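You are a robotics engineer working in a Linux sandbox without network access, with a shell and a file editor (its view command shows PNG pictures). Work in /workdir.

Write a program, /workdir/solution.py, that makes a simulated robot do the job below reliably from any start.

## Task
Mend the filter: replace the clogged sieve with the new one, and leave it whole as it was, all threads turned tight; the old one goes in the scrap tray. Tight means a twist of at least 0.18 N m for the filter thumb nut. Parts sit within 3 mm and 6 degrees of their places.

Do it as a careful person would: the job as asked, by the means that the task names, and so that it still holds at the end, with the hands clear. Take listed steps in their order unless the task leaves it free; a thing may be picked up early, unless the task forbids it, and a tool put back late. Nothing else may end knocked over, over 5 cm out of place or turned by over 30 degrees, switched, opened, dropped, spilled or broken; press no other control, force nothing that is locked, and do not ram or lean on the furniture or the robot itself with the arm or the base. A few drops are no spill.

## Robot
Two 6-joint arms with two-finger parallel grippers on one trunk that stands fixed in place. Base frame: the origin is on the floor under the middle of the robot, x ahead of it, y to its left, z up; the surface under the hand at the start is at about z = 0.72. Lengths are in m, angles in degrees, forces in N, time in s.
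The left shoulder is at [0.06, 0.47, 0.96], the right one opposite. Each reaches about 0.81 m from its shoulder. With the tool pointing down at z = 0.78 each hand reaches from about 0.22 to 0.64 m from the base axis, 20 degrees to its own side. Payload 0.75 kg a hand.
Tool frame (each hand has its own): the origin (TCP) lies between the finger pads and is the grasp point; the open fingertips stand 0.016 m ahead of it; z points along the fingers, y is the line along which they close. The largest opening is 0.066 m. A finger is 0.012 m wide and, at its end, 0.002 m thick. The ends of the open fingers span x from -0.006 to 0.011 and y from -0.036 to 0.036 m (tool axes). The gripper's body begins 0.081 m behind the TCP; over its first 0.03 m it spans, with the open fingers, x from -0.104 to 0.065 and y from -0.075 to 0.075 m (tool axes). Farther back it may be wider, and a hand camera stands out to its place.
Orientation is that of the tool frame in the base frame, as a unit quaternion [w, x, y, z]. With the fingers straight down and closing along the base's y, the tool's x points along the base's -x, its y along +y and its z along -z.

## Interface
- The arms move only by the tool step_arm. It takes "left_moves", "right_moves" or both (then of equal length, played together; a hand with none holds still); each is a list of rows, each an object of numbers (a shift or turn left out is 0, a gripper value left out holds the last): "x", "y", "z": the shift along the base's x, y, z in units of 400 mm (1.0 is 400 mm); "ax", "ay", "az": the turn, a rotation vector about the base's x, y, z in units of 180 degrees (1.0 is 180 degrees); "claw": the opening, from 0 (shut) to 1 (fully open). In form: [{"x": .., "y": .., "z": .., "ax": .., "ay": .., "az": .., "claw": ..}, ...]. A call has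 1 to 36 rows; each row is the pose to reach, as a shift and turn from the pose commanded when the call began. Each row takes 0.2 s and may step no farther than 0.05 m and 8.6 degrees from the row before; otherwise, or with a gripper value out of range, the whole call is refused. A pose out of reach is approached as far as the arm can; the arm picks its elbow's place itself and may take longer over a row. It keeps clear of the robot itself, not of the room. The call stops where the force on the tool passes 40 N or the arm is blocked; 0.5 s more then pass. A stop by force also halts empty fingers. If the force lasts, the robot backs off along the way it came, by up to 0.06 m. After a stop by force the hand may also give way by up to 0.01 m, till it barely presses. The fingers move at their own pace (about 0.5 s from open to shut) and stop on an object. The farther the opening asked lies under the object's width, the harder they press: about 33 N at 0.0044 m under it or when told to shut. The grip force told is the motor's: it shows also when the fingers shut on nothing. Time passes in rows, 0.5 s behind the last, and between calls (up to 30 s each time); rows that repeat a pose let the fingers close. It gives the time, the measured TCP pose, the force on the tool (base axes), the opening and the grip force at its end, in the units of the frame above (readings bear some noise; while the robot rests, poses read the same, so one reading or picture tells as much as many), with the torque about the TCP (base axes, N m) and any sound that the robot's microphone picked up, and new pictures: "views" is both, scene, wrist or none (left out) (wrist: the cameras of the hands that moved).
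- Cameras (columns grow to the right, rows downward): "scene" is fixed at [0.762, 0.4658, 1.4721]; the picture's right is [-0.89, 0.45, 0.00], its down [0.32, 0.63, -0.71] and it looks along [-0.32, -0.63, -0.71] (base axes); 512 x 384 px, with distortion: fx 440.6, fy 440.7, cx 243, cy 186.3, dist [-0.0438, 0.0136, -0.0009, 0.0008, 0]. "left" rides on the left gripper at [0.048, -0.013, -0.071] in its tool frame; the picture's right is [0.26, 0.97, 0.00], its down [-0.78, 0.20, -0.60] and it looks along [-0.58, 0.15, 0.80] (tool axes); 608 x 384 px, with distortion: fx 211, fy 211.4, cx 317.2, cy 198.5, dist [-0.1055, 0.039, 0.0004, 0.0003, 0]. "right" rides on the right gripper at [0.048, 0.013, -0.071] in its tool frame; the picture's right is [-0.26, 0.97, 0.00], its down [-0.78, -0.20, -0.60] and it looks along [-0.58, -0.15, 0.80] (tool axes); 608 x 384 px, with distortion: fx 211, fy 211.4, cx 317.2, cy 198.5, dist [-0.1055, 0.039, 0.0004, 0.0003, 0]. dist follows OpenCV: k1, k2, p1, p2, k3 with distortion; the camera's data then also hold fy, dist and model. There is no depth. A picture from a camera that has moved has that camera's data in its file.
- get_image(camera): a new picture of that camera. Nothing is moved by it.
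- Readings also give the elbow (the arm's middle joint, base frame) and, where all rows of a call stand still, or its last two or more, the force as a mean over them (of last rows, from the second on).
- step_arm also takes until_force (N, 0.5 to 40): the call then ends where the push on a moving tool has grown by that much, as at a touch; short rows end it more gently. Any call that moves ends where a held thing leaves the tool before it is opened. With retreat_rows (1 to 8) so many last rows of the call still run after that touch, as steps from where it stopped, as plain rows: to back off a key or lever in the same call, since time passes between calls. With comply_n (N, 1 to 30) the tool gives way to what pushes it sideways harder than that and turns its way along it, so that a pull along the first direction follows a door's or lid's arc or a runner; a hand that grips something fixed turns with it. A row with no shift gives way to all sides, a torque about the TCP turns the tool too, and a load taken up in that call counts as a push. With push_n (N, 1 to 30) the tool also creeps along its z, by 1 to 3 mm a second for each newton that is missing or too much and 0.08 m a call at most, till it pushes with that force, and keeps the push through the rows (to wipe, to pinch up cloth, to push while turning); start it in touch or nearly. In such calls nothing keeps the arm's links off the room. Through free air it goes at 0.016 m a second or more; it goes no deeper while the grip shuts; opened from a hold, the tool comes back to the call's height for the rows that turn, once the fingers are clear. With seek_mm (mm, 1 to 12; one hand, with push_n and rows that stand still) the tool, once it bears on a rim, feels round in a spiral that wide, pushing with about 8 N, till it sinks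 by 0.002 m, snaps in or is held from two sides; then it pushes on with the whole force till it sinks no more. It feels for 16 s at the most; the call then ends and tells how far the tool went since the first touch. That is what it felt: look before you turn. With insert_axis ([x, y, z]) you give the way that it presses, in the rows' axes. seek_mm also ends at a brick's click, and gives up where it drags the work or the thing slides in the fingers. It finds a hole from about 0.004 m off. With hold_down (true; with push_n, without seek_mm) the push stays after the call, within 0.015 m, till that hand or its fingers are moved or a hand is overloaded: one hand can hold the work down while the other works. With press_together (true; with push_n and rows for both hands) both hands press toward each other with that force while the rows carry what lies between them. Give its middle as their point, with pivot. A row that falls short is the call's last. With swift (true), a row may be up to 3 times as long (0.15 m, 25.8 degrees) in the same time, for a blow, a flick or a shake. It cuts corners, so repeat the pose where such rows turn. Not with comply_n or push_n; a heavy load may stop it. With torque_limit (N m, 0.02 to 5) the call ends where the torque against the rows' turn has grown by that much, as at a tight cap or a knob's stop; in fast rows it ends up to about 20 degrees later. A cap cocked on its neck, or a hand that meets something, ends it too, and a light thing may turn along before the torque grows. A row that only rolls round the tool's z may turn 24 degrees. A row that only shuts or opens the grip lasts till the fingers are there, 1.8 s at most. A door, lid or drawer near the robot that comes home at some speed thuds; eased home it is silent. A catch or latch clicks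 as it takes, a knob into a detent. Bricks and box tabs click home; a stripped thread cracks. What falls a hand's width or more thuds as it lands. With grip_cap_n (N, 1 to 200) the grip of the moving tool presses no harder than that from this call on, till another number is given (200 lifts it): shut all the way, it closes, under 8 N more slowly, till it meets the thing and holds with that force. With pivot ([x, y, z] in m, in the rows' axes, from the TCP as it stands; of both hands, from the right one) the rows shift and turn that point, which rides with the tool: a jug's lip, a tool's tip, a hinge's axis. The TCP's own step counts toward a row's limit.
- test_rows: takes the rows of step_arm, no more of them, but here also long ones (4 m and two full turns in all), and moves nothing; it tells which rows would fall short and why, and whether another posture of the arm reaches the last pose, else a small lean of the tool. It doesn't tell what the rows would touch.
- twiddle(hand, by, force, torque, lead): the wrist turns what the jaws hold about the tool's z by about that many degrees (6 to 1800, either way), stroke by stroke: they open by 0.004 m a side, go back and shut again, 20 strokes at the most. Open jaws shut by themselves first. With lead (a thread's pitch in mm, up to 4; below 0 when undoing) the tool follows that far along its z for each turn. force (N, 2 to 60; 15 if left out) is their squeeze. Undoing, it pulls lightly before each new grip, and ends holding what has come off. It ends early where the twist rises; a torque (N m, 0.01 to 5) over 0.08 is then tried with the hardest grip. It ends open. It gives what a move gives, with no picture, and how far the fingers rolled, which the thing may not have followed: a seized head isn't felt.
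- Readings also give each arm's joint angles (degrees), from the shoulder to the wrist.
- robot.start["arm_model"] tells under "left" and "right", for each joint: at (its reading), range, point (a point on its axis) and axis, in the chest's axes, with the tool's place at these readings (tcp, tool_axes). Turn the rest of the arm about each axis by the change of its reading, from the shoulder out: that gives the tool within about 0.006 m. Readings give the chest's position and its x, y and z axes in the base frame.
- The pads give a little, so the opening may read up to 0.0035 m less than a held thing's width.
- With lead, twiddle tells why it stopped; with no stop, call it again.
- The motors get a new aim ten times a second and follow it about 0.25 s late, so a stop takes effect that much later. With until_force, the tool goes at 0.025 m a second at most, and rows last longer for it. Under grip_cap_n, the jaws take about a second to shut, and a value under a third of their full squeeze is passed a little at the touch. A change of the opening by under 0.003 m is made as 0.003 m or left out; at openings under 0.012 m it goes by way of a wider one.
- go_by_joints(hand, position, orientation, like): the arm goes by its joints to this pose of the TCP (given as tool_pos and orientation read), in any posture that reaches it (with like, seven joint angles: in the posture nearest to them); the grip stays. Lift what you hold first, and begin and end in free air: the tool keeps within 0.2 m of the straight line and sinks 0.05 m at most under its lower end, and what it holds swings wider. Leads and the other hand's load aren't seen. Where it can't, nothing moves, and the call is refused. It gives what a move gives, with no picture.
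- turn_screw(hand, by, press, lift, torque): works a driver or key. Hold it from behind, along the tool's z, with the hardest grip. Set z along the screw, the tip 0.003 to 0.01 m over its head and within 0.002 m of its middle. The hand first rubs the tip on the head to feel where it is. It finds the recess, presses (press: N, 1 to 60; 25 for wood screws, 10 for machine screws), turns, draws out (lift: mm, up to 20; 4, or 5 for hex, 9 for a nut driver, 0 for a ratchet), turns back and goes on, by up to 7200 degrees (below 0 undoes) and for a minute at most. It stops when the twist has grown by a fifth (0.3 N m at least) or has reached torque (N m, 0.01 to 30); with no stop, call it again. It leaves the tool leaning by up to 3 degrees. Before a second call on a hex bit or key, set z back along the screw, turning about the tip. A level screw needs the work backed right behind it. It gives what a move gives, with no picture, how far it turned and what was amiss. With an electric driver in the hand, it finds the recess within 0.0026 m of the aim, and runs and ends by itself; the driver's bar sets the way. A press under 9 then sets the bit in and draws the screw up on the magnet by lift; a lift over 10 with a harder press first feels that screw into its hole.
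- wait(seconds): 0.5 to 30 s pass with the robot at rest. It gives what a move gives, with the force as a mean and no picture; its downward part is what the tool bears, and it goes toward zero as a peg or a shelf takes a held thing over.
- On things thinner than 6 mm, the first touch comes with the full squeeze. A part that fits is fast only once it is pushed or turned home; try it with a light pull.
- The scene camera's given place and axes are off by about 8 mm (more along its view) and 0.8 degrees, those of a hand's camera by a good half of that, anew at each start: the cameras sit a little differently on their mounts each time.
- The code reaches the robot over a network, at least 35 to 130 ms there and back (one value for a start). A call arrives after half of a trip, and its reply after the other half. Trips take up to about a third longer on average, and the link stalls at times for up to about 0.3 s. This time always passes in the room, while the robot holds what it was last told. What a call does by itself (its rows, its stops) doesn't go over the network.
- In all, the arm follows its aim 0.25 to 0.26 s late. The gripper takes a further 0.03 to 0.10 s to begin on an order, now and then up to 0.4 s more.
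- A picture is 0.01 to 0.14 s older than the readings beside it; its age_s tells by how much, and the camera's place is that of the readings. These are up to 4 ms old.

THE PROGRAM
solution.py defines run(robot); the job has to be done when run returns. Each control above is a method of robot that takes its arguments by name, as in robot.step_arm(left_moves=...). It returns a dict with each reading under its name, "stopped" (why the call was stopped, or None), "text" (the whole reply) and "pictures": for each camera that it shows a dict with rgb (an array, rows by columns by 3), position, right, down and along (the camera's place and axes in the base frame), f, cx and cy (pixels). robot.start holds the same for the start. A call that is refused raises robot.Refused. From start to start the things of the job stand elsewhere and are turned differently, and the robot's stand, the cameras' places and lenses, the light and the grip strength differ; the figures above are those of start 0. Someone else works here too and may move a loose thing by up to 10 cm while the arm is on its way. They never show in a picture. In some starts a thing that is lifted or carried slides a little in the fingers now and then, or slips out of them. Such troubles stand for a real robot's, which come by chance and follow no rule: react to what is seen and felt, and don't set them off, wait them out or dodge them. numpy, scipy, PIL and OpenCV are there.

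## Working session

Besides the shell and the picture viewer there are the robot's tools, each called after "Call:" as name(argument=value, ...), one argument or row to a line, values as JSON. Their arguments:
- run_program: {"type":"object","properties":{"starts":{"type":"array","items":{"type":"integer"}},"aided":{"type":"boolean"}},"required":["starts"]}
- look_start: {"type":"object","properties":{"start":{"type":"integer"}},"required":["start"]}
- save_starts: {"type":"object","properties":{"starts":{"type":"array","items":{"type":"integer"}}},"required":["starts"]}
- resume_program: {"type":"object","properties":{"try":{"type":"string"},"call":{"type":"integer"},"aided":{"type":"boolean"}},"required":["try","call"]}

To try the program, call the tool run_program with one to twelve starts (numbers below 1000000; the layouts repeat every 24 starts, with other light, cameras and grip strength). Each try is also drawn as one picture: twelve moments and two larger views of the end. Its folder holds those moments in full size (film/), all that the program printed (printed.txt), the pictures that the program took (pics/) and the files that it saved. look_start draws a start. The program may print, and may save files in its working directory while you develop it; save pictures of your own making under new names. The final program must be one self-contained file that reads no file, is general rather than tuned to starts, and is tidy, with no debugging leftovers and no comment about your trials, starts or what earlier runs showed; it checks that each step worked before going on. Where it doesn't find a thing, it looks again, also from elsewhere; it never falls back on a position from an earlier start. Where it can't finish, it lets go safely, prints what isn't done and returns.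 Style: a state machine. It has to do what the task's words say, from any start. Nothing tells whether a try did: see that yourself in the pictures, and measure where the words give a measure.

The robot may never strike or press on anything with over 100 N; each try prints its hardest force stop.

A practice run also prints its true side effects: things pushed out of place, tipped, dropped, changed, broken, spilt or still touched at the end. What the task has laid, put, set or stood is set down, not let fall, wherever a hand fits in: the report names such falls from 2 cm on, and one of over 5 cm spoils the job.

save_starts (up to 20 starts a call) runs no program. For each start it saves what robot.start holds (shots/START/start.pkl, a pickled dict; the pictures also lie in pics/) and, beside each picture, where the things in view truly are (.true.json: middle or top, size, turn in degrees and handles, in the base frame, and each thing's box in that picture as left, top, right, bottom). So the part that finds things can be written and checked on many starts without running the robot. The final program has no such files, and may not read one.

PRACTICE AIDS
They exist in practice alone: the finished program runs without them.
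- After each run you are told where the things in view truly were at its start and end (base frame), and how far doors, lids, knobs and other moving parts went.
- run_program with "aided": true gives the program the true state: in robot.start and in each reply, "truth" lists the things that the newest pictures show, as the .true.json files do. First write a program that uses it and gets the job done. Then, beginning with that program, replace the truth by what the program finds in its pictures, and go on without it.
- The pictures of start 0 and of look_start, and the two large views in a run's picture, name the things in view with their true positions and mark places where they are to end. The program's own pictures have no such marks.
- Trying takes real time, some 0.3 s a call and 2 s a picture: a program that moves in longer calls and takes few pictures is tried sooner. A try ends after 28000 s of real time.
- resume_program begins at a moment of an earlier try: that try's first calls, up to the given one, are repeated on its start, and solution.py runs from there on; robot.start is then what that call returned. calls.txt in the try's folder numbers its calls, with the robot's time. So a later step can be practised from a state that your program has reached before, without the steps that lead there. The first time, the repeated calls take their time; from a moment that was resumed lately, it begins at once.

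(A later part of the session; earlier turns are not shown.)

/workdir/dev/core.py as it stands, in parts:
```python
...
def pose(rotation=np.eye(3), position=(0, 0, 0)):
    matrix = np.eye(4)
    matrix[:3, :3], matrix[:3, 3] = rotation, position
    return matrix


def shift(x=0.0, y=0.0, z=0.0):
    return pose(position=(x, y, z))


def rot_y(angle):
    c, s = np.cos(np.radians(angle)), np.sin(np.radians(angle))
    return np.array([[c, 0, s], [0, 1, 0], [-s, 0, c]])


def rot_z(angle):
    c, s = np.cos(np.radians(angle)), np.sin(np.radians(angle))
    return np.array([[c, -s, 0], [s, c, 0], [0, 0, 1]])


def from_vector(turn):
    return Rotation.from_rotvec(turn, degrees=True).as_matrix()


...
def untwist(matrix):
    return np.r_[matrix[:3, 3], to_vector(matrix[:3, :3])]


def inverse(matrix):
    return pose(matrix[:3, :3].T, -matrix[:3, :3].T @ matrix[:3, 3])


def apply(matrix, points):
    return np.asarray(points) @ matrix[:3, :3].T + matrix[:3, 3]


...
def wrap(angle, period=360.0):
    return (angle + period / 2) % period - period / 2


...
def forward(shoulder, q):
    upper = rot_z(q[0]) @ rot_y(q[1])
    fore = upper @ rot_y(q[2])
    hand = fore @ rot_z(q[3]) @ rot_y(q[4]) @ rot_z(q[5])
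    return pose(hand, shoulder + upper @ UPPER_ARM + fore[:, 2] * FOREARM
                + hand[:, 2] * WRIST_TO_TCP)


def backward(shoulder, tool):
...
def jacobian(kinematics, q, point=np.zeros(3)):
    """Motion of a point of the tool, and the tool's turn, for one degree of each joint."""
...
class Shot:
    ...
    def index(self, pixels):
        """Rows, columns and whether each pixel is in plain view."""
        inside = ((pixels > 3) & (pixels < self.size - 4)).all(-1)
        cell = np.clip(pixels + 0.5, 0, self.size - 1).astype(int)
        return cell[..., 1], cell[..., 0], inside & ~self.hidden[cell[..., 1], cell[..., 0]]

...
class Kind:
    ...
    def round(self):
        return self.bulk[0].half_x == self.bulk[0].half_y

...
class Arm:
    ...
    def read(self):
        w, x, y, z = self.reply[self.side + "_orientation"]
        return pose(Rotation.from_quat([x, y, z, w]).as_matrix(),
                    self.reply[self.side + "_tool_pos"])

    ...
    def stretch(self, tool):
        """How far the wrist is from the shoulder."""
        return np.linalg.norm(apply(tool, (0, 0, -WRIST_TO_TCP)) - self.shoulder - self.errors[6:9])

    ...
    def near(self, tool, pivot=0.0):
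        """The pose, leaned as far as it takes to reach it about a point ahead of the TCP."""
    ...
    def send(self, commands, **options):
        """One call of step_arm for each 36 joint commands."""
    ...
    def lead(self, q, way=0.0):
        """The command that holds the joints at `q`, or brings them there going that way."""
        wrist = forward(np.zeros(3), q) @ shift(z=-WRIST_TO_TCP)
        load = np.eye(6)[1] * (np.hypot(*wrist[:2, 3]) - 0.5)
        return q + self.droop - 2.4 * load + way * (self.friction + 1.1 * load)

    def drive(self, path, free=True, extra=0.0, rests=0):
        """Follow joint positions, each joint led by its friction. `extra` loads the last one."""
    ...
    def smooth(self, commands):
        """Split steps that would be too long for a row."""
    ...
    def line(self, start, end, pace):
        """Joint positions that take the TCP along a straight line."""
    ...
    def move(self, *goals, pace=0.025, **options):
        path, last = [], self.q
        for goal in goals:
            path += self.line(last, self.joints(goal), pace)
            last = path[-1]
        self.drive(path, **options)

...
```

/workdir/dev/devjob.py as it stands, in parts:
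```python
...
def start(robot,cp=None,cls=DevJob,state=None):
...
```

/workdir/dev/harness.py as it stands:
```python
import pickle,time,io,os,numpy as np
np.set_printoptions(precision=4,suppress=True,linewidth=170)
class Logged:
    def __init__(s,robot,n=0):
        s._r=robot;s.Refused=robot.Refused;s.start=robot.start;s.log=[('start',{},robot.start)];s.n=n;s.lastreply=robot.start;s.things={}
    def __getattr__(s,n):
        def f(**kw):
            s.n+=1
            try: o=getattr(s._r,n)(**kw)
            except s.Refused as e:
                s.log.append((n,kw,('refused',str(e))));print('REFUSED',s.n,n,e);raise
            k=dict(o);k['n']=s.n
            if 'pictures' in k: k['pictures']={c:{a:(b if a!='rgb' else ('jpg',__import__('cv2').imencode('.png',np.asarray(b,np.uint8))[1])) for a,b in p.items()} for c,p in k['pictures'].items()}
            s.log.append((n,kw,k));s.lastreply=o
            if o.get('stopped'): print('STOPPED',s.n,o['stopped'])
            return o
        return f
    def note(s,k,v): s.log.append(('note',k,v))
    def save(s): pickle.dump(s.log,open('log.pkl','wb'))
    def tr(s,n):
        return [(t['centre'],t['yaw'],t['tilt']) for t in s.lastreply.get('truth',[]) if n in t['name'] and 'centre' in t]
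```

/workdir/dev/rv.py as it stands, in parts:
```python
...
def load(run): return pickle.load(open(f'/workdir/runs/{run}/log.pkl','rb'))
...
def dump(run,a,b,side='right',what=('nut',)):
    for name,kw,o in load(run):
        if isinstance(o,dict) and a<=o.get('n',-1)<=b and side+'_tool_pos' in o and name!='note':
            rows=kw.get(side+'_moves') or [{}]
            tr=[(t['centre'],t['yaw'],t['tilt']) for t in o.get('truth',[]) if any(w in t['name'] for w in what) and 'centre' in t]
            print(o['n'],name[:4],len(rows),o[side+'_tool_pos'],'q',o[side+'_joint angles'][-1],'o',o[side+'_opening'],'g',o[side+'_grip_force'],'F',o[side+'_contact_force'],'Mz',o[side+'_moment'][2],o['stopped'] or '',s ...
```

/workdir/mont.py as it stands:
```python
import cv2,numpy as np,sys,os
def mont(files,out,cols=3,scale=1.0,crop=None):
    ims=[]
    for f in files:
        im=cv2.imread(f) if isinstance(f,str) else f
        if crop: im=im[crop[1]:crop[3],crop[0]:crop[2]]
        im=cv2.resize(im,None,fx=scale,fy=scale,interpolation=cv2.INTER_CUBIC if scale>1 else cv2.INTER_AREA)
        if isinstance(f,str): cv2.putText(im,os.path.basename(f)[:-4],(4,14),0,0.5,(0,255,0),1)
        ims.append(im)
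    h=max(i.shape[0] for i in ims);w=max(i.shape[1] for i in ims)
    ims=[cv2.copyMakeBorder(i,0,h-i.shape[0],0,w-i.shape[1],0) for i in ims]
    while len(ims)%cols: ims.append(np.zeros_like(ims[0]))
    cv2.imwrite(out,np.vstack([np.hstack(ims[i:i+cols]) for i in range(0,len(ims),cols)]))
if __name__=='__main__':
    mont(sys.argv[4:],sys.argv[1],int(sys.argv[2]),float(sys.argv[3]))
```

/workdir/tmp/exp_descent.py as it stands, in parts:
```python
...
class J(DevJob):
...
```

```bash
cd /workdir && sed 's/  */ /g; s/\[ /[/g' runs/028_start7/log.txt | cut -c1-150
```

```text
== 426 t545 fit new sieve +0.00 [0s]
 431 l track q0.62 n184 [-0.9 0.8 -0.4 | 0.2 0.1 -0.3] o10.4 F [5.7,-4.5,1.5] Mz -0.06 ([0.541,0.118,0.799],-98.0,0)
 q [-35.7763 56.982 42.7068 -3.1742 75.4585 -16.6751]
 start h21.0 [0. 0.2 -0.4] lag [-0.03 -0.74 -0.44 0.13 -0.02 -0.06] dq [0. -0.52 -1.98 -0.13 2.82 0.22] [-7.8, 5.0, 2.6]
 first h18.0 [1.3 -0.2 1.4] lag [-0.02 -3.27 1.29 0.12 -0.93 -0.11] dq [0.01 0.04 0.15 -0.12 -0.5 0.07] [19.2, -13.4, -2.3]
 A h16.5 [1.6 -0.2 3. ] lag [0.01 -3.22 1.43 0.18 -1.13 -0.23] dq [-0.02 -0.09 0.15 0.05 -0.17 -0.02] [18.6, -13.6, -1.3]
 A h15.0 [1.9 0.4 2.5] lag [-0. -2.56 0.02 0.06 0.12 -0.18] dq [-0. -0.66 1.69 0.14 -1.6 -0.07] [21.0, -14.3, -2.1]
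 A h13.5 [-0.9 -0.2 -2.7] lag [-0.01 -1.29 -0.04 -0.02 -0.35 -0.15] dq [-0. 1. -0.7 -0.15 0.78 0.11] [-17.7, 12.6, 0.2]
 A h12.0 [1.4 0.5 0.3] lag [0.04 -3.24 1.07 -0.08 -0.65 -0.08] dq [-0.04 -0.05 -0.17 0.27 -0.3 -0.2 ] [19.7, -14.9, -2.1]
 A h10.5 [2.3 0.1 1.4] lag [-0. -2.95 0.67 -0.21 -0.15 0.15] dq [-0. -0.3 0.67 -0.07 -0.78 0.06] [19.9, -14.1, -2.0]
 A h9.0 [-2.6 -0.4 -3.5] lag [-0.02 -1.09 0.17 -0.08 -0.12 0.12] dq [0.01 0.28 0.68 -0.15 0.13 0.05] [-7.0, 5.3, 1.4]
 A h7.5 [0.5 -0.2 2.5] lag [-0.01 -2.54 -0.74 -0.06 -0.13 -0.04] dq [0. -0.51 0.14 0.04 -0.5 0.02] [-1.9, 1.8, -4.7]
 A h6.0 [-0.3 -0.3 -0.4] lag [-0.02 -0.99 -0.49 0.03 -0.22 -0.03] dq [0.01 0.55 -0.22 -0.05 0.04 0.01] [-15.3, 11.7, 0.4]
 A h4.5 [-1.4 0.2 -3.3] lag [-0.02 -1.25 0.35 0.01 -0.32 -0.03] dq [0.01 0.34 0.16 0.1 -0.2 0.01] [4.7, -3.8, 1.5]
 start h21.0 [-0.5 0.2 1.2] lag [0. -2.68 0.02 -0. -0.43 -0.18] dq [-0.04 -1.38 -1.35 0.08 2.36 -0.06] [14.0, -9.4, -2.9]
 first h18.0 [-1.7 -0.5 -3.7] lag [0.25 -0.54 -0.92 -0.08 0.61 -0.01] dq [-0. 0.04 1.45 -0.17 -1.43 -0.02] [6.8, -5.2, 1.7]
 B h16.5 [-1. -0.5 -2.6] lag [0.26 -0.56 -0.67 -0.13 0.49 -0.01] dq [-0.01 0.1 -0.11 0.05 -0.1 -0. ] [1.0, -0.6, 2.7]
 B h15.0 [-1. -0.3 -2.7] lag [0.25 -0.58 -0.65 -0.13 0.49 -0.04] dq [0.01 0.1 0.12 -0. -0.22 0.03] [-2.7, 1.6, 3.0]
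 B h13.5 [-0.7 -0.3 -2.2] lag [0.2 -0.6 -0.51 -0.01 0.41 -0.11] dq [0.04 0.1 -0.01 -0.11 -0.14 0.07] [-1.7, 1.2, 2.9]
 B h12.0 [-1.2 -0.5 -2.8] lag [0.24 -0.7 -0.44 -0.07 0.28 -0.06] dq [-0.03 0.18 0.06 0.06 -0.09 -0.06] [-3.8, 2.8, 2.6]
 B h10.5 [-0.6 -0.5 -2.5] lag [0.2 -0.82 -0.12 0.04 0.14 -0.13] dq [0.04 0.21 -0.19 -0.11 -0.07 0.07] [1.1, -1.3, 2.2]
 B h9.0 [-0.7 -0.4 -3.3] lag [0.19 -0.8 -0.31 0.04 0.32 -0.05] dq [0.01 0.06 0.32 -0. -0.39 -0.08] [5.5, -3.9, 2.7]
 B h7.5 [-0.7 -0.3 -2.7] lag [0.24 -0.71 -0.38 -0.12 0.34 0.03] dq [-0.05 -0.01 0.19 0.16 -0.23 -0.08] [-4.4, 2.5, 2.2]
 B h6.0 [-0.2 -0.3 -1.2] lag [0.2 -0.72 -0.08 -0.01 0.1 -0.04] dq [0.04 0.09 -0.18 -0.11 0.03 0.06] [1.5, -1.2, 3.8]
 B h4.5 [-0.5 -0.3 -2.5] lag [0.24 -0.76 -0.25 -0.11 0.26 0.01] dq [-0.04 0.13 0.28 0.1 -0.36 -0.05] [-4.6, 2.1, 2.8]
 start h21.0 [0.5 0. -0.2] lag [-0. -1.79 -0.11 -0.01 -0.03 -0.03] dq [0.02 -0.23 -3.18 0.04 3.67 0.06] [3.6, -3.6, -1.1]
 first h18.0 [1.9 -0.8 2.4] lag [-0.01 -3.12 1.29 0.07 -1.09 0.02] dq [0.01 -0.06 0.2 -0.21 -0.5 -0.05] [18.9, -13.7, -1.5]
 B h16.5 [2.3 -0.9 4. ] lag [-0.02 -2.95 1.25 0.13 -1.07 -0.02] dq [0.01 -0.1 0.18 -0.06 -0.24 0.03] [17.2, -12.6, -1.6]
 B h15.0 [3.2 -0.4 5.5] lag [-0.03 -2.87 1.39 0.03 -1.09 -0.01] dq [0. -0. -0. 0.1 -0.2 -0.01] [14.5, -12.3, -1.1]
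 B h13.5 [2.4 -0.6 4.5] lag [-0.03 -2.8 1.07 0.09 -0.94 -0.05] dq [0.01 0.01 0.46 -0.06 -0.36 0.04] [18.0, -14.0, -1.8]
 B h12.0 [2. -0.4 3. ] lag [-0.05 -2.73 0.65 0.1 -0.58 -0.11] dq [0.02 0.01 0.56 -0.01 -0.57 0.06] [16.7, -11.9, -0.8]
 B h10.5 [2.7 -0.6 4.6] lag [-0.08 -2.8 1.1 0.2 -0.91 -0.04] dq [0.03 0.16 -0.32 -0.1 0.11 -0.07] [17.3, -12.2, -1.7]
 B h9.0 [2.6 -0.5 6.2] lag [-0.09 -2.66 1.13 0.2 -1.08 -0.05] dq [0. -0.06 0.09 -0. -0.03 0. ] [2.7, -1.6, -3.1]
 B h7.5 [3.3 -0.8 7.8] lag [-0.01 -2.5 1.12 0.09 -1.02 0.04] dq [-0.07 -0.08 0.14 0.11 -0.27 -0.08] [7.1, -4.7, -0.1]
 B h6.0 [3.4 -0.5 7.4] lag [-0.02 -2.41 0.85 0.05 -0.75 0.01] dq [0.01 -0.01 0.39 0.04 -0.48 0.03] [10.7, -9.4, -1.4]
 B h4.5 [3. -0.6 8.9] lag [-0.04 -2.32 0.97 0.1 -1.06 -0.02] dq [0.02 -0. 0. -0.05 0.11 0.02] [-6.0, 3.7, -2.0]
 start h21.0 [-0.7 0.1 0.4] lag [0. -1.89 0.18 -0.03 -0.91 -0.03] dq [-0. -0.19 -1.19 0.18 2.36 0.08] [-9.7, 8.2, -1.1]
 first h18.0 [2.7 0.2 2.6] lag [0.01 -2.47 -0.05 -0.02 0.12 0.02] dq [-0.01 -0.52 1.19 0.03 -1.8 -0.06] [19.9, -14.3, -2.4]
 C h16.5 [-1.8 0.5 4.1] lag [-0.01 -1.95 -0.25 -0.03 -0.41 0.05] dq [0.02 -0.02 0.02 0.02 1.03 -0.03] [-8.0, 5.7, -2.6]
 C h15.0 [2.8 0.4 9.1] lag [-0.01 -1.25 0.12 -0.02 -0.68 0.03] dq [-0. -0.11 -0.43 -0.01 -0.48 0.02] [-10.6, 7.8, 1.8]
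 C h13.5 [4.7 -0.5 4.8] lag [0.01 -1.13 0.79 0.14 -0.46 0.1 ] dq [-0.02 0.66 -0.16 -0.16 -0.7 -0.07] [2.5, -1.8, 3.4]
 C h12.0 [-1.3 -0.8 -2. ] lag [0.01 -0.96 0.07 0.2 -0.03 -0.06] dq [-0.01 0.02 1.53 -0.06 -0.41 0.16] [-5.2, 4.3, 1.4]
 C h10.5 [-3.1 -0.5 -4.1] lag [-0.01 -1.43 0.21 0.18 -0.59 0.06] dq [0.02 0.73 -0.73 0.01 0.77 -0.11] [-17.2, 13.1, 0.6]
 C h9.0 [0.3 -0.8 -2.5] lag [0.02 -1.86 0.59 0.19 -0.66 -0.05] dq [-0.03 0.05 -0.12 -0.01 -0.7 0.1 ] [1.4, -0.6, 0.1]
 C h7.5 [0.1 -0.6 -2.8] lag [0.04 -2.31 0.93 0.09 -0.71 0.1 ] dq [-0.03 0.1 0.17 0.11 -0.22 -0.15] [12.6, -9.7, -0.8]
 C h6.0 [-0.4 -0.7 -1.4] lag [0.03 -2.68 1.38 0.14 -1.07 0.07] dq [0.02 0. 0.01 -0.05 0.09 0.03] [7.0, -6.3, -1.2]
 C h4.5 [-1.4 -0.7 -5.1] lag [0.04 -2.77 0.56 0.11 -0.33 0.02] dq [-0.01 -0.19 1.39 0.03 -1.3 0.05] [19.6, -14.4, -3.3]
 start h21.0 [-0.1 -0.1 0.9] lag [-0. -1.99 0.11 -0.06 -0.41 0.19] dq [0.05 0.27 -4.89 0.01 5.24 -0.01] [-9.9, 7.2, -1.9]
 first h18.0 [2.8 0.2 2.6] lag [0. -3.11 1.11 0.09 -0.69 0.17] dq [-0. -0.88 1.99 0.08 -2.35 -0.01] [20.9, -13.1, -2.7]
 C h16.5 [0.4 0.1 -0.4] lag [-0.02 -2.76 0.35 0.16 0.07 0.06] dq [0.02 -0.5 1.83 -0.07 -1.23 0.11] [19.4, -15.3, -2.0]
 C h15.0 [-3.8 0.2 1.2] lag [-0.03 -1.99 -0.9 0.17 0.12 -0.17] dq [0.01 -0.34 0.62 -0. 0.5 0.23] [-6.0, 4.4, -4.7]
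 C h13.5 [1.6 0.8 9.2] lag [-0.03 -1.12 -0.84 0.01 -0.17 -0.21] dq [-0. -0.02 -1.17 0.15 0.12 0.04] [-14.4, 9.9, -0.6]
 C h12.0 [5.3 0.9 6.9] lag [0. -0.56 -0.65 -0.08 0.43 -0.09] dq [-0.03 0.38 0. 0.1 -1.1 -0.12] [0.3, -0.8, 3.1]
 C h10.5 [-2.5 1.3 -4.4] lag [-0.01 -1.2 -0.24 -0.15 -0.18 -0.09] dq [0.01 1.29 -0.09 0.07 1. -0. ] [-16.7, 13.0, -0.3]
 C h9.0 [0.8 1.1 -2.8] lag [0.01 -1.76 0.32 -0.14 -0.25 -0.1 ] dq [-0.01 0. -0.03 -0.01 -0.75 0.01] [3.2, -1.9, 0.9]
 C h7.5 [-0.6 1.1 -4. ] lag [-0.01 -2.44 0.88 -0.09 -0.56 -0.14] dq [0.02 0.2 0.13 -0.05 0.03 0.04] [14.1, -10.5, -1.1]
 C h6.0 [-1.6 0.2 -4.8] lag [0.01 -2.89 0.84 0.07 -0.55 -0.07] dq [-0.02 -0.15 0.72 -0.16 -0.52 -0.07] [19.6, -14.0, -3.2]
 C h4.5 [-0. 1. 0.7] lag [-0.01 -2.71 0.63 -0.08 -0.43 -0.17] dq [0.02 -0.53 0.29 0.15 -0.32 0.1 ] [19.8, -14.1, -3.6]
Setback: enough
== 521 t622 recover new sieve +0.00 [1s]
```

```bash
cd /workdir && cat > dev/sysid.py <<'E'
import sys,glob;sys.path.insert(0,'/workdir/dev')
from rv import *
SH={'left':np.array([.06,.47,.96]),'right':np.array([.06,-.47,.96])}
def P(o,side):
    w,x,y,z=o[side+'_orientation'];return pose(Rotation.from_quat([x,y,z,w]).as_matrix(),o[side+'_tool_pos'])
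def calls(run):
    out=[];cmd={'left':None,'right':None};prev=None
    for name,kw,o in load(run):
        if name=='note' or not isinstance(o,dict) or 'left_tool_pos' not in o: continue
        side=None;path=None
        if name=='go_by_joints':
            side=kw['hand'];w,x,y,z=kw['orientation'];cmd[side]=pose(Rotation.from_quat([x,y,z,w]).as_matrix(),kw['position'])
        elif name=='step_arm':
            side='left' if 'left_moves' in kw else 'right';c=cmd[side]
            if c is not None:
                path=[c]+[pose(from_vector(np.array([r['ax'],r['ay'],r['az']])*180)@c[:3,:3],c[:3,3]+.4*np.array([r['x'],r['y'],r['z']])) for r in kw[side+'_moves']]
                cmd[side]=path[-1]
        if o.get('stopped') or 'out of reach' in o['text'] if name!='start' else False: cmd={'left':None,'right':None};path=None
        if path is not None: out.append(dict(run=run,n=o['n'],side=side,path=np.array([backward(SH[side],p) for p in path]),o=o,prev=prev,kw=kw))
        prev=o
    return out
if __name__=='__main__':
    C=sum((calls(r) for r in ['021_start13']+['024_start%d'%s for s in(0,1,3,5,7,9,14,16)]),[])
    for c in C:
        for k in('o','prev'): c[k]={a:b for a,b in c[k].items() if a not in('pictures','truth','text','arm_model')}
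    pickle.dump(C,open('/workdir/tmp/calls.pkl','wb'));print(len(C))
    for side in('left','right'):
        Q=np.array([backward(SH[side],P(c['o'],side)) for c in C if c['side']==side]);J=np.array([c['o'][side+'_joint angles'] for c in C if c['side']==side])[:,[0,1,3,4,5,6]]
        for j in range(6):
            k=np.polyfit(J[:,j],Q[:,j],1);print(side,j,k.round(4),'rms',np.std(Q[:,j]-np.polyval(k,J[:,j])).round(3))
E
python dev/sysid.py
```

```text
2105
left 0 [-1. -0.] rms 0.035
left 1 [ 1.   -0.01] rms 0.067
left 2 [ 1.   -0.08] rms 0.123
left 3 [-1. -0.] rms 0.061
left 4 [ 1.   -0.14] rms 0.112
left 5 [-1.   -0.05] rms 0.064
right 0 [ 1.   -0.01] rms 0.036
right 1 [ 1.   -0.01] rms 0.064
right 2 [ 1.   -0.08] rms 0.116
right 3 [ 1. -0.] rms 0.062
right 4 [ 1.   -0.05] rms 0.111
right 5 [1.   0.04] rms 0.065
```

```bash
cd /workdir && cat > tmp/s1.py <<'E'
import sys;sys.path.insert(0,'dev')
from sysid import *
C=pickle.load(open('tmp/calls.pkl','rb'))[::4]
def J(c,k='o'): return np.array(c[k][c['side']+'_joint angles'])[[0,1,3,4,5,6]]*([-1,1,1,-1,1,-1] if c['side']=='left' else 1)
def fk(sh,q,x):
    upper=rot_z(q[0])@rot_y(q[1]);fore=upper@rot_y(q[2]);hand=fore@rot_z(q[3])@rot_y(q[4])@rot_z(q[5])
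    return pose(hand,sh+x[4:7]+upper@[x[0],0,x[1]]+fore[:,2]*x[2]+hand@[x[7],x[8],x[3]])
for side in('left','right'):
    D=[(J(c),P(c['o'],side)) for c in C if c['side']==side]
    def res(x): return np.concatenate([untwist(inverse(fk(SH[side],q+x[9:],x))@p)*[1e3,1e3,1e3,5,5,5] for q,p in D])
    x0=np.r_[.0595,.3,.3,.1998,np.zeros(11)]
    print(res(x0).reshape(-1,6).mean(0),res(x0).reshape(-1,6).std(0))
    r=least_squares(res,x0,x_scale=np.r_[[1e-3]*9,[.1]*6]);print((r.x[:9]*1e3).round(2),r.x[9:],r.fun.reshape(-1,6).std(0))
E
python tmp/s1.py
```

```text
[-0.09 -0.02 -0.06  0.01 -0.25 -0.22] [0.25 0.3  0.31 0.29 0.3  0.31]
[ 45.46 302.51 300.11 199.61  -0.15  -0.07  -0.22  -0.12  -0.03] [ 0.01  2.66 -2.68 -0.    0.02 -0.03] [0.24 0.3  0.31 0.29 0.3  0.31]
[-0.07 -0.01 -0.06  0.01 -0.25  0.2 ] [0.26 0.31 0.3  0.27 0.32 0.31]
[ 48.79 301.96 300.02 199.64   0.02  -0.01  -0.18  -0.09  -0.02] [ 0.    2.05 -2.08 -0.    0.03  0.05] [0.25 0.3  0.3  0.27 0.33 0.31]
```

```bash
cd /workdir && cat >> dev/sysid.py <<'E'
def fused(o,side):
    q=np.array(o[side+'_joint angles'])[[0,1,3,4,5,6]]*([-1,1,1,-1,1,-1] if side=='left' else 1)
    f=lambda q:forward(SH[side],q)
    return q+np.linalg.pinv(jacobian(f,q)[:3])@(np.array(o[side+'_tool_pos'])-f(q)[:3,3])
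def table():
    C=pickle.load(open('/workdir/tmp/calls.pkl','rb'))
    for c in C:
        c['q']=fused(c['o'],c['side']);c['q0']=fused(c['prev'],c['side']);c['lag']=c['path'][-1]-c['q'];c['lag'][5]=wrap(c['lag'][5])
        c['stretch']=np.linalg.norm(apply(forward(np.zeros(3),c['q']),(0,0,-WRIST_TO_TCP)))
        c['free']=c['o'][c['side']+'_grip_force']<2
    return C
E
cat > tmp/s2.py <<'E'
import sys;sys.path.insert(0,'dev')
from sysid import *
C=table();pickle.dump(C,open('tmp/table.pkl','wb'))
for j in range(6):
  print('joint',j)
  for key in sorted({(c['run'],c['side']) for c in C}):
    rows=[]
    for c in C:
        if (c['run'],c['side'])!=key or not c['free']: continue
        d=np.diff(c['path'][:,j]);dq=c['q'][j]-c['q0'][j]
        if abs(dq)>.15 and (np.sign(d[np.abs(d)>.01])==np.sign(dq)).all() and abs(d[-1])>.01:
            r=np.hypot(*apply(forward(np.zeros(3),c['q']),(0,0,-WRIST_TO_TCP))[:2])
            rows.append((np.sign(dq),r-.5,abs(d[-1]),abs(dq),c['lag'][j]))
    R=np.array(rows)
    if len(R)<25: continue
    A=np.c_[np.ones(len(R)),R[:,0],R[:,1],R[:,0]*np.minimum(R[:,3],1.5)];k=np.linalg.lstsq(A,R[:,4],rcond=None)[0];e=R[:,4]-A@k
    print('  ',key,len(R),k.round(2),'rms %.3f mad %.3f'%(e.std(),1.48*np.median(abs(e))))
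E
python tmp/s2.py
```

```text
joint 0
joint 1
   ('021_start13', 'right') 73 [-1.32  0.68 -4.97  0.04] rms 0.206 mad 0.198
   ('024_start1', 'left') 28 [-1.12  0.83 -3.56 -0.05] rms 0.223 mad 0.225
   ('024_start16', 'left') 53 [-1.14  0.85 -2.42 -0.12] rms 0.200 mad 0.215
   ('024_start3', 'left') 47 [-1.19  0.82 -4.01  0.03] rms 0.199 mad 0.190
   ('024_start5', 'right') 42 [-1.25  0.71 -3.52  0.08] rms 0.185 mad 0.163
   ('024_start7', 'left') 84 [-1.42  0.77 -2.32  0.01] rms 0.284 mad 0.262
   ('024_start9', 'right') 53 [-1.15  0.84 -4.28  0.04] rms 0.220 mad 0.178
joint 2
   ('021_start13', 'right') 50 [-0.38  0.29  2.    0.1 ] rms 0.358 mad 0.364
   ('024_start0', 'right') 35 [-0.49 -0.08 -0.89  0.25] rms 0.478 mad 0.348
   ('024_start1', 'left') 30 [-0.29  0.01 -4.07  0.08] rms 0.398 mad 0.407
   ('024_start14', 'right') 34 [-0.52  0.17 -1.25  0.02] rms 0.453 mad 0.425
   ('024_start16', 'left') 50 [-0.59  0.17 -1.77  0.07] rms 0.440 mad 0.524
   ('024_start3', 'left') 45 [-0.43  0.26  1.17  0.09] rms 0.419 mad 0.435
   ('024_start5', 'right') 37 [-0.39  0.21  0.54  0.1 ] rms 0.379 mad 0.367
   ('024_start7', 'left') 93 [-0.35  0.46  0.1  -0.12] rms 0.500 mad 0.469
   ('024_start9', 'right') 60 [-0.51  0.14  0.34  0.13] rms 0.485 mad 0.472
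joint 3
   ('021_start13', 'right') 32 [-0.01 -0.07  0.22  0.18] rms 0.099 mad 0.088
   ('024_start5', 'right') 30 [ 0.01  0.01  0.63 -0.02] rms 0.094 mad 0.100
   ('024_start7', 'left') 50 [-0.05 -0.06  0.27  0.16] rms 0.148 mad 0.130
   ('024_start9', 'right') 34 [-0.01  0.01 -0.14 -0.01] rms 0.135 mad 0.148
joint 4
   ('021_start13', 'right') 89 [-0.13  0.1  -1.48 -0.01] rms 0.266 mad 0.247
   ('024_start0', 'right') 40 [-0.28  0.02  1.88 -0.15] rms 0.296 mad 0.294
   ('024_start1', 'left') 36 [-0.39 -0.06  4.6  -0.02] rms 0.273 mad 0.282
   ('024_start14', 'right') 40 [-0.29 -0.04  2.19  0.03] rms 0.268 mad 0.263
   ('024_start16', 'left') 70 [0.06 0.   0.33 0.  ] rms 0.252 mad 0.187
   ('024_start3', 'left') 59 [-0.03 -0.12 -0.86  0.13] rms 0.243 mad 0.275
   ('024_start5', 'right') 58 [-0.03  0.18 -0.86 -0.1 ] rms 0.276 mad 0.255
   ('024_start7', 'left') 121 [-0.01  0.11 -0.99 -0.09] rms 0.326 mad 0.350
   ('024_start9', 'right') 78 [-0.04  0.13 -0.76 -0.11] rms 0.292 mad 0.308
joint 5
   ('021_start13', 'right') 54 [0.06 0.1  0.21 0.23] rms 0.209 mad 0.233
   ('024_start0', 'right') 31 [ 0.04  0.15 -0.05  0.24] rms 0.185 mad 0.121
   ('024_start1', 'left') 37 [ 0.09  0.1  -1.41  0.22] rms 0.106 mad 0.086
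   ('024_start14', 'right') 37 [-0.05  0.03  1.69  0.35] rms 0.148 mad 0.145
   ('024_start16', 'left') 49 [-0.02  0.2   0.54  0.25] rms 0.212 mad 0.215
   ('024_start3', 'left') 41 [-0.13  0.17  0.37  0.23] rms 0.139 mad 0.148
   ('024_start5', 'right') 43 [ 0.13  0.21 -0.59  0.25] rms 0.168 mad 0.160
   ('024_start7', 'left') 74 [ 0.04  0.1  -0.99  0.26] rms 0.181 mad 0.193
   ('024_start9', 'right') 57 [ 0.1   0.21 -0.4   0.21] rms 0.231 mad 0.257
```

```bash
cd /workdir && cat > tmp/s3.py <<'E'
import sys;sys.path.insert(0,'dev')
from sysid import *
C=pickle.load(open('tmp/table.pkl','rb'))
for key in [('021_start13','right'),('024_start7','left'),('024_start9','right')]:
    D=[c for c in C if (c['run'],c['side'])==key]
    T=[];L=[];X=[];S=[];N=[]
    for c in D:
        Jm=jacobian(lambda q:forward(np.zeros(3),q),c['q'])*np.r_[[57.3]*3,[1]*3][:,None]
        T.append(-Jm.T@np.r_[c['o'][c['side']+'_contact_force'],c['o'][c['side']+'_moment']]);L.append(c['lag']);S.append(c['stretch']);N.append(len(c['path'])-1)
        X.append(np.hypot(*apply(forward(np.zeros(3),c['q']),(0,0,-WRIST_TO_TCP))[:2])-.5)
    T,L,X,S,N=map(np.array,(T,L,X,S,N));E=[]
    for j in range(6):
        A=np.c_[np.ones(len(T)),T[:,j],X];k=np.linalg.lstsq(A,L[:,j],rcond=None)[0];e=L[:,j]-A@k;E.append(e)
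        print(key,j,k.round(2),'kp %.0f'%(57.3/k[1]),'rms %.3f'%e.std(),'tau rms %.2f'%T[:,j].std())
    E=np.array(E).T;print(np.corrcoef(E[:,[1,2,4]].T)[np.triu_indices(3,1)])
    for a,b in((0,.5),(.5,.55),(.55,.575),(.575,.6)):
        m=(S>a)&(S<=b)
        if m.sum()>3: print('   ',a,b,m.sum(),E[m].std(0))
E
python tmp/s3.py
```

```text
('021_start13', 'right') 0 [-0.02  0.17 -0.05] kp 337 rms 0.138 tau rms 0.33
('021_start13', 'right') 1 [-1.15  0.25 -2.37] kp 232 rms 0.449 tau rms 1.53
('021_start13', 'right') 2 [-0.4   0.07  0.74] kp 877 rms 0.388 tau rms 1.88
('021_start13', 'right') 3 [0.03 0.12 0.08] kp 466 rms 0.149 tau rms 0.15
('021_start13', 'right') 4 [-0.11  0.07 -0.13] kp 784 rms 0.317 tau rms 1.32
('021_start13', 'right') 5 [0.01 3.85 0.07] kp 15 rms 0.239 tau rms 0.07
[-0.07  0.29 -0.69]
    0 0.5 161 [0.16 0.38 0.31 0.17 0.29 0.24]
    0.5 0.55 112 [0.07 0.39 0.3  0.11 0.26 0.23]
    0.55 0.575 9 [0.18 0.63 0.19 0.09 0.17 0.18]
    0.575 0.6 17 [0.12 0.9  0.96 0.08 0.53 0.19]
('024_start7', 'left') 0 [-0.01  0.11  0.3 ] kp 519 rms 0.127 tau rms 0.37
('024_start7', 'left') 1 [-1.37  0.12 -1.88] kp 490 rms 0.573 tau rms 2.00
('024_start7', 'left') 2 [-0.31  0.06 -1.29] kp 976 rms 0.444 tau rms 2.80
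('024_start7', 'left') 3 [-0.02  0.22  0.15] kp 259 rms 0.141 tau rms 0.14
('024_start7', 'left') 4 [-0.12  0.04 -0.01] kp 1531 rms 0.351 tau rms 2.09
('024_start7', 'left') 5 [-0.07  3.19 -0.31] kp 18 rms 0.233 tau rms 0.08
[-0.15  0.25 -0.73]
    0 0.5 29 [0.16 0.56 0.35 0.17 0.22 0.31]
    0.5 0.55 35 [0.18 0.57 0.39 0.16 0.35 0.24]
    0.55 0.575 128 [0.08 0.47 0.32 0.13 0.3  0.22]
    0.575 0.6 176 [0.13 0.62 0.5  0.13 0.39 0.22]
('024_start9', 'right') 0 [-0.    0.19 -0.08] kp 309 rms 0.144 tau rms 0.34
('024_start9', 'right') 1 [-1.23  0.16 -2.33] kp 368 rms 0.479 tau rms 1.80
('024_start9', 'right') 2 [-0.47  0.06 -0.02] kp 965 rms 0.417 tau rms 2.22
('024_start9', 'right') 3 [ 0.03  0.17 -0.28] kp 343 rms 0.127 tau rms 0.16
('024_start9', 'right') 4 [-0.1   0.05  0.23] kp 1067 rms 0.317 tau rms 1.59
('024_start9', 'right') 5 [0.03 3.21 0.17] kp 18 rms 0.239 tau rms 0.11
[-0.06  0.23 -0.69]
    0 0.5 20 [0.28 0.54 0.37 0.12 0.27 0.3 ]
    0.5 0.55 102 [0.1  0.36 0.22 0.13 0.23 0.25]
    0.55 0.575 29 [0.16 0.46 0.51 0.1  0.37 0.22]
    0.575 0.6 125 [0.13 0.55 0.5  0.12 0.36 0.22]
```

```bash
cd /workdir && cat > tmp/s4.py <<'E'
import sys;sys.path.insert(0,'dev')
from sysid import *
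C=[c for c in pickle.load(open('tmp/table.pkl','rb')) if c['free']]
for c in C:
    c['J']=jacobian(lambda q:forward(np.zeros(3),q),c['q'])*np.r_[[57.3]*3,[1]*3][:,None]
    c['r']=np.hypot(*apply(forward(np.zeros(3),c['q']),(0,0,-WRIST_TO_TCP))[:2])-.5
    c['dq']=c['q']-c['q0'];d=np.diff(c['path'],axis=0)
    c['ok']=[abs(c['dq'][j])>.25 and (len(d)==1 or ((np.sign(d[1:,j][np.abs(d[1:,j])>.01])==np.sign(c['dq'][j])).all() and abs(d[-1,j])>.01)) for j in range(6)]
keys=sorted({(c['run'],c['side']) for c in C});K=np.array([keys.index((c['run'],c['side'])) for c in C])
Js=np.array([c['J'] for c in C]);LAG=np.array([c['lag'] for c in C]);OK=np.array([c['ok'] for c in C]);DQ=np.array([c['dq'] for c in C]);R=np.array([c['r'] for c in C])
def true(w,lam,n):
    J=Js*np.r_[[1]*3,[w]*3][:,None];H=J.transpose(0,2,1)@J;e,V=np.linalg.eigh(H);a=1-(lam**2/(e+lam**2))**n
    return (V@(a[...,None]*(V.transpose(0,2,1)@LAG[...,None])))[...,0]
def score(L,show=False):
    out=[]
    for j in range(6):
        m=OK[:,j];s=np.sign(DQ[m,j]);A=np.c_[np.ones(m.sum()),s,R[m],s*R[m]];k=np.linalg.lstsq(A,L[m,j],rcond=None)[0];e=L[m,j]-A@k;out.append(e.std()/abs(k[1]))
        if show: print(j,m.sum(),k,'rms %.3f mad %.3f'%(e.std(),1.48*np.median(abs(e))))
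    return np.array(out)
if __name__=='__main__':
  score(LAG,True)
  res=sorted((score(true(w,lam,n))[[1,2,4]].sum(),w,lam,n) for w in(.1,.2,.3,.5,1) for lam in(.02,.03,.05,.08,.1,.15,.2,.3) for n in(1,2,3,6))
  for r in res[:8]: print(np.round(r,3))
  score(true(*res[0][1:]),True)
E
python tmp/s4.py
```

```text
0 109 [-0.02  0.26 -0.14 -0.39] rms 0.184 mad 0.157
1 491 [-1.24  0.73 -3.23  1.14] rms 0.291 mad 0.230
2 529 [-0.53  0.33  0.79 -2.17] rms 0.492 mad 0.449
3 188 [-0.04 -0.01  0.01  0.28] rms 0.131 mad 0.129
4 670 [-0.05  0.05 -0.6  -1.2 ] rms 0.306 mad 0.310
5 467 [ 0.05  0.36  0.06 -0.1 ] rms 0.255 mad 0.294
[3.52 0.3  0.3  1.  ]
[3.55 0.2  0.3  1.  ]
[3.64 0.5  0.3  1.  ]
[3.79 1.   0.3  1.  ]
[3.82 0.1  0.3  1.  ]
[5.98 0.1  0.2  1.  ]
[6.06 0.1  0.3  2.  ]
[6.17 0.2  0.2  1.  ]
0 109 [-0.04  0.19 -0.16  0.3 ] rms 0.092 mad 0.096
1 491 [-0.94  0.48 -2.87  0.57] rms 0.158 mad 0.153
2 529 [-0.59  0.18 -0.41 -0.77] rms 0.206 mad 0.264
3 188 [-0.   -0.02 -0.1   0.12] rms 0.069 mad 0.066
4 670 [-0.15 -0.04 -0.03 -0.13] rms 0.085 mad 0.078
5 467 [ 0.02  0.14 -0.01  0.13] rms 0.103 mad 0.115
```

```bash
cd /workdir && cat > solution.py <<'E'
import sys;sys.path.insert(0,'/workdir/dev')
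from devjob import *
from sysid import fused
class J(DevJob):
    def test(s):
        a=s.arm;Q=lambda:fused(a.reply,a.side)
        a.move(a.near(shift(z=.12)@a.tool))
        for q in ([-20,50,46,0,82,0],[-20,25,85,0,68,0]):
            q=np.array(q,float);a.drive(a.line(a.q,q,.025));print('  stretch',a.stretch(a.tool))
            c0=a.lead(q);a.send(a.smooth([c0]*3));q0=Q()
            for j,amp in((1,1.),(2,.6),(4,.4)):
                for k in (1,2,3,3,2,1,0,-1,-2,-3,-3,-2,-1,0):
                    c=c0.copy();c[j]+=k*amp;a.send([c]*2)
                    print('  j%d %+.1f'%(j,k*amp),(Q()-q0)[[1,2,4]].round(2),a.reply[a.side+'_contact_force'])
def run(robot): start(robot,cls=J,cp='024_start7/cp/0426_fit.pkl',state='test')
E
```

```text
(no output)
```

Call:
resume_program(
  try="024_start7",
  call=426,
)

```text
start 7: the program ran to its end; ended at 633 s after 89 calls; force stops 0; side effects: sf sieve is still touched; picture: runs/029_start7/film.png
truly, at the start (base frame, m): filter housing middle [0.551, 0.116, 0.78], turned -103.0 degrees; new sieve middle [0.467, 0.393, 0.755], turned -90.0 degrees; baffle ring middle [0.54, 0.119, 0.775], turned -103.0 degrees; filter dome middle [0.54, 0.119, 0.782], turned -103.0 degrees; clamp bar middle [0.54, 0.119, 0.81], turned -103.0 degrees; filter thumb nut middle [0.554, 0.177, 0.823], turned -103.0 degrees; filter thumb nut middle [0.527, 0.06, 0.823], turned -103.0 degrees; scrap tray top [0.488, -0.062, 0.732], turned -90.0 degrees; scrap tray middle [0.488, -0.062, 0.74], turned -90.0 degrees; filter service board middle [0.468, 0.153, 0.724], turned -90.0 degrees; filter leaflet middle [0.76, 0.115, 0.853], turned -90.0 degrees
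truly, at the end (base frame, m): filter housing middle [0.55, 0.116, 0.78], turned -104.0 degrees; new sieve middle [0.506, 0.314, 0.884], turned -99.0 degrees; baffle ring middle [0.55, 0.287, 0.736], turned -66.0 degrees; filter dome middle [0.436, 0.318, 0.766], turned -109.0 degrees; clamp bar middle [0.394, 0.128, 0.734], turned -75.0 degrees; filter thumb nut middle [0.569, 0.361, 0.735], turned 48.0 degrees; filter thumb nut middle [0.375, -0.005, 0.735], turned -43.0 degrees; clogged sieve middle [0.465, -0.027, 0.759], turned -135.0 degrees; scrap tray top [0.489, -0.063, 0.732], turned -90.0 degrees; filter service board middle [0.468, 0.152, 0.724], turned -90.0 degrees; filter leaflet middle [0.76, 0.115, 0.853], turned -90.0 degrees; scrap tray middle [0.489, -0.063, 0.74], turned -90.0 degrees
== 426 t545 test new sieve +0.00 [0s]
```

```bash
cd /workdir && sed 's/  */ /g; s/\[ /[/g' runs/029_start7/log.txt | cut -c1-150 | paste - - 
```

```text
== 426 t545 test new sieve +0.00 [0s]	 stretch 0.5774949462547359
 j1 +1.0 [0.49 -0.09 -0.68] [1.2, 0.0, 3.6]	 j1 +2.0 [1.32 0.33 -0.98] [-3.0, 1.3, 2.4]
 j1 +3.0 [2.62 0.34 -0.48] [-6.3, 1.4, 1.1]	 j1 +3.0 [2.64 0.32 -0.6 ] [1.1, -0.2, 2.0]
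 j1 +2.0 [2.6 0.35 -0.44] [3.9, -1.3, -2.0]	 j1 +1.0 [2.41 0.38 -0.22] [-0.2, 0.4, -5.3]
 j1 +0.0 [0.92 0.34 -0.87] [21.1, -7.2, -1.5]	 j1 -1.0 [0.32 0.34 -0.37] [6.2, -3.2, -4.0]
 j1 -2.0 [-0.41 -0.07 -0.06] [-2.4, 0.8, -4.7]	 j1 -3.0 [-1.38 -0.28 -0.09] [1.9, -1.8, -4.2]
 j1 -3.0 [-1.38 -0.36 -0.06] [11.3, -4.1, -3.0]	 j1 -2.0 [-1.35 0.24 -0.78] [8.0, -3.0, 0.1]
 j1 -1.0 [-1.34 0.4 -0.57] [-6.4, 2.5, 0.1]	 j1 +0.0 [-0.75 0.41 -1.01] [4.3, -1.4, 3.7]
 j2 +0.6 [-0.45 0.52 -0.41] [-7.4, 3.2, 1.5]	 j2 +1.2 [-0.4 0.88 -0.51] [4.9, -1.1, 2.4]
 j2 +1.8 [-0.29 1.63 -0.47] [-1.7, 1.2, 1.5]	 j2 +1.8 [-0.28 1.65 -0.46] [-2.2, 0.9, 1.7]
 j2 +1.2 [-0.31 1.71 -0.48] [-9.4, 3.8, -1.1]	 j2 +0.6 [-0.34 0.92 -0.31] [-19.0, 6.8, -1.8]
 j2 +0.0 [-0.3 0.67 -0.43] [-10.6, 4.1, -0.6]	 j2 -0.6 [-0.31 -0.32 -0.3 ] [-8.1, 1.7, 0.1]
 j2 -1.2 [-0.36 -0.42 -0.53] [-15.8, 5.7, -1.8]	 j2 -1.8 [-0.18 -1.76 0.03] [-17.3, 6.0, -1.2]
 j2 -1.8 [-0.09 -1.95 -0.15] [1.0, -0.1, 1.4]	 j2 -1.2 [-0. -1.35 -0.64] [9.4, -2.9, 3.2]
 j2 -0.6 [0.03 -1.08 -0.5 ] [6.5, -2.9, 2.2]	 j2 +0.0 [0.11 -0.24 -0.54] [10.5, -3.5, 2.5]
 j4 +0.4 [0.09 -0.14 -0.13] [5.2, -1.1, 1.2]	 j4 +0.8 [0.09 -0.16 0.34] [3.1, -1.3, 0.4]
 j4 +1.2 [0.07 -0.11 0.81] [-9.2, 2.6, -0.7]	 j4 +1.2 [0.1 -0.17 0.84] [-8.6, 3.6, -2.1]
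 j4 +0.8 [0.16 -0.13 0.15] [11.1, -4.0, 1.9]	 j4 +0.4 [0.05 0.03 0.36] [-15.2, 5.9, -2.3]
 j4 +0.0 [0.05 -0.09 0.04] [-15.3, 6.2, -2.6]	 j4 -0.4 [0.07 -0.16 -0.34] [-17.2, 6.6, -2.0]
 j4 -0.8 [0.11 -0.25 -0.75] [-8.2, 3.4, -0.5]	 j4 -1.2 [0.11 -0.29 -1.39] [-1.6, 1.5, 0.2]
 j4 -1.2 [0.11 -0.29 -1.39] [-3.1, 1.4, -0.5]	 j4 -0.8 [0.14 -0.16 -1.08] [0.0, 0.3, 0.4]
 j4 -0.4 [0.22 0.33 -1.38] [13.6, -5.3, 0.1]	 j4 +0.0 [0.11 0.24 -0.16] [-13.7, 5.2, -2.4]
 stretch 0.4862129161833794	 j1 +1.0 [0.28 0.04 0.16] [-4.2, 2.6, 0.6]
 j1 +2.0 [1.48 0.02 0.35] [-9.5, 3.6, -1.1]	 j1 +3.0 [2.49 0.04 0.26] [-9.5, 2.2, -0.4]
 j1 +3.0 [2.54 -0.01 0.37] [-5.9, 2.1, 2.0]	 j1 +2.0 [2.52 -0.04 0.36] [1.3, -0.6, -3.1]
 j1 +1.0 [1.92 -0.04 0.27] [4.1, -1.6, -3.1]	 j1 +0.0 [0.71 -0.12 0.28] [7.4, -2.7, -3.2]
 j1 -1.0 [-0.14 -0.11 0.21] [7.0, -2.1, -2.5]	 j1 -2.0 [-1.02 -0.12 0.29] [3.4, -2.2, -5.0]
 j1 -3.0 [-2.04 -0.17 0.36] [3.4, -1.2, -4.4]	 j1 -3.0 [-2.07 -0.17 0.33] [4.8, -0.5, -3.8]
 j1 -2.0 [-2.02 -0.22 0.02] [2.3, -1.0, -0.7]	 j1 -1.0 [-1.52 -0.19 0.15] [-5.9, 1.6, 1.1]
 j1 +0.0 [-0.59 -0.19 0.23] [-3.7, 1.1, 2.5]	 j2 +0.6 [-0.54 0.14 -0.03] [0.4, -0.3, 2.6]
 j2 +1.2 [-0.51 0.67 0.18] [1.5, -0.8, 2.7]	 j2 +1.8 [-0.5 1.05 0.26] [1.6, -1.0, 3.3]
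 j2 +1.8 [-0.49 1.07 0.28] [1.1, -0.5, 2.3]	 j2 +1.2 [-0.5 1.09 0.39] [-8.9, 2.5, -0.3]
 j2 +0.6 [-0.46 0.82 0.5 ] [-9.5, 4.6, -1.1]	 j2 +0.0 [-0.39 0.04 0.45] [-9.7, 3.4, -1.6]
 j2 -0.6 [-0.37 -0.5 0.31] [-7.8, 3.6, -1.0]	 j2 -1.2 [-0.29 -1.32 0.68] [-8.1, 2.8, -0.3]
 j2 -1.8 [-0.31 -1.74 0.47] [-10.0, 3.3, -0.7]	 j2 -1.8 [-0.3 -1.77 0.45] [-9.3, 5.0, -0.8]
 j2 -1.2 [-0.29 -1.82 0.38] [-1.2, 0.7, 1.7]	 j2 -0.6 [-0.27 -1.04 0.1 ] [-1.1, 0.1, 0.4]
 j2 +0.0 [-0.24 -0.78 0.25] [4.2, -2.1, 3.5]	 j4 +0.4 [-0.25 -0.53 0.3 ] [4.4, -1.8, 1.8]
 j4 +0.8 [-0.22 -0.56 1.37] [-8.0, 2.9, 0.2]	 j4 +1.2 [-0.21 -0.56 1.36] [-3.1, 0.9, -0.5]
 j4 +1.2 [-0.2 -0.56 1.36] [-2.3, 0.6, 0.2]	 j4 +0.8 [-0.2 -0.55 1.46] [-10.3, 4.3, -1.2]
 j4 +0.4 [-0.16 -0.56 0.93] [-3.9, 1.8, 1.3]	 j4 +0.0 [-0.17 -0.53 0.67] [-5.0, 1.7, 0.7]
 j4 -0.4 [-0.17 -0.56 0.09] [-1.1, 0.8, 1.1]	 j4 -0.8 [-0.12 -0.6 -0.56] [2.0, -1.0, 1.4]
 j4 -1.2 [-0.13 -0.56 -0.53] [-8.1, 2.9, 0.7]	 j4 -1.2 [-0.13 -0.56 -0.53] [-5.9, 3.3, 0.9]
 j4 -0.8 [-0.09 -0.61 -0.61] [5.6, -2.7, 1.6]	 j4 -0.4 [-0.14 -0.42 -0.4 ] [4.5, -1.4, 1.6]
 j4 +0.0 [-0.11 -0.4 -0.1 ] [5.5, -2.3, 2.1]	
```

```bash
cd /workdir && cat > tmp/s5.py <<'E'
exec(open('tmp/s4.py').read().split("if __name__")[0])
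Q=np.array([c['q'] for c in C]);CM=[forward(SH[c['side']],c['path'][-1]) for c in C]
def lagof(f):
    L=np.array([backward(SH[c['side']],f(p)) for c,p in zip(C,CM)])-Q;L[:,5]=wrap(L[:,5]);return L
def rms(L):
    out=[]
    for j in range(6):
        m=OK[:,j];s=np.sign(DQ[m,j]);A=np.c_[np.ones(m.sum()),s,R[m],s*R[m]];out.append((L[m,j]-A@np.linalg.lstsq(A,L[m,j],rcond=None)[0]).std())
    return np.array(out)
rd=lambda v,s:np.round(np.asarray(v)/s)*s
print('none',rms(LAG))
for s in(.01,.005):print('quat',s,rms(lagof(lambda p:pose(Rotation.from_quat(rd(Rotation.from_matrix(p[:3,:3]).as_quat(),s)).as_matrix(),p[:3,3]))))
for o in('xyz','zyx'):
  for s in(1,.5,.573):print(o,s,rms(lagof(lambda p:pose(Rotation.from_euler(o,rd(Rotation.from_matrix(p[:3,:3]).as_euler(o,degrees=True),s),degrees=True).as_matrix(),p[:3,3]))))
for s in(.001,.002):print('pos',s,rms(lagof(lambda p:pose(p[:3,:3],rd(p[:3,3],s)))))
# periodicity in each joint's command and in the tool's pitch
for j in(1,2,4,5):
    m=OK[:,j];s=np.sign(DQ[m,j]);A=np.c_[np.ones(m.sum()),s,R[m],s*R[m]];e=LAG[m,j]-A@np.linalg.lstsq(A,LAG[m,j],rcond=None)[0]
    cm=(Q+LAG)[m,j]*np.array([-1 if c['side']=='left' and j==5 else 1 for c in C])[m];P_=np.arange(.05,3,.0005)
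    amp=np.abs(np.exp(2j*np.pi*cm[None]/P_[:,None])@e)/len(e);print(j,'period %.4f amp %.3f'%(P_[amp.argmax()],amp.max()),'median %.3f'%np.median(amp))
E
python tmp/s5.py
```

```text
none [0.18 0.29 0.49 0.13 0.31 0.25]
quat 0.01 [0.22 0.45 0.89 0.38 0.75 0.48]
quat 0.005 [0.21 0.32 0.61 0.24 0.45 0.32]
xyz 1 [0.21 0.42 0.83 0.36 0.68 0.47]
xyz 0.5 [0.18 0.32 0.6  0.21 0.41 0.31]
xyz 0.573 [0.2  0.34 0.6  0.22 0.45 0.35]
zyx 1 [0.2  0.4  0.8  0.37 0.64 0.45]
zyx 0.5 [0.19 0.34 0.6  0.21 0.43 0.3 ]
zyx 0.573 [0.2  0.32 0.59 0.24 0.45 0.33]
pos 0.001 [0.19 0.31 0.53 0.13 0.32 0.26]
pos 0.002 [0.21 0.34 0.64 0.13 0.36 0.26]
1 period 0.2300 amp 0.039 median 0.011
2 period 0.4055 amp 0.055 median 0.014
4 period 0.2860 amp 0.030 median 0.010
5 period 0.2500 amp 0.073 median 0.030
```

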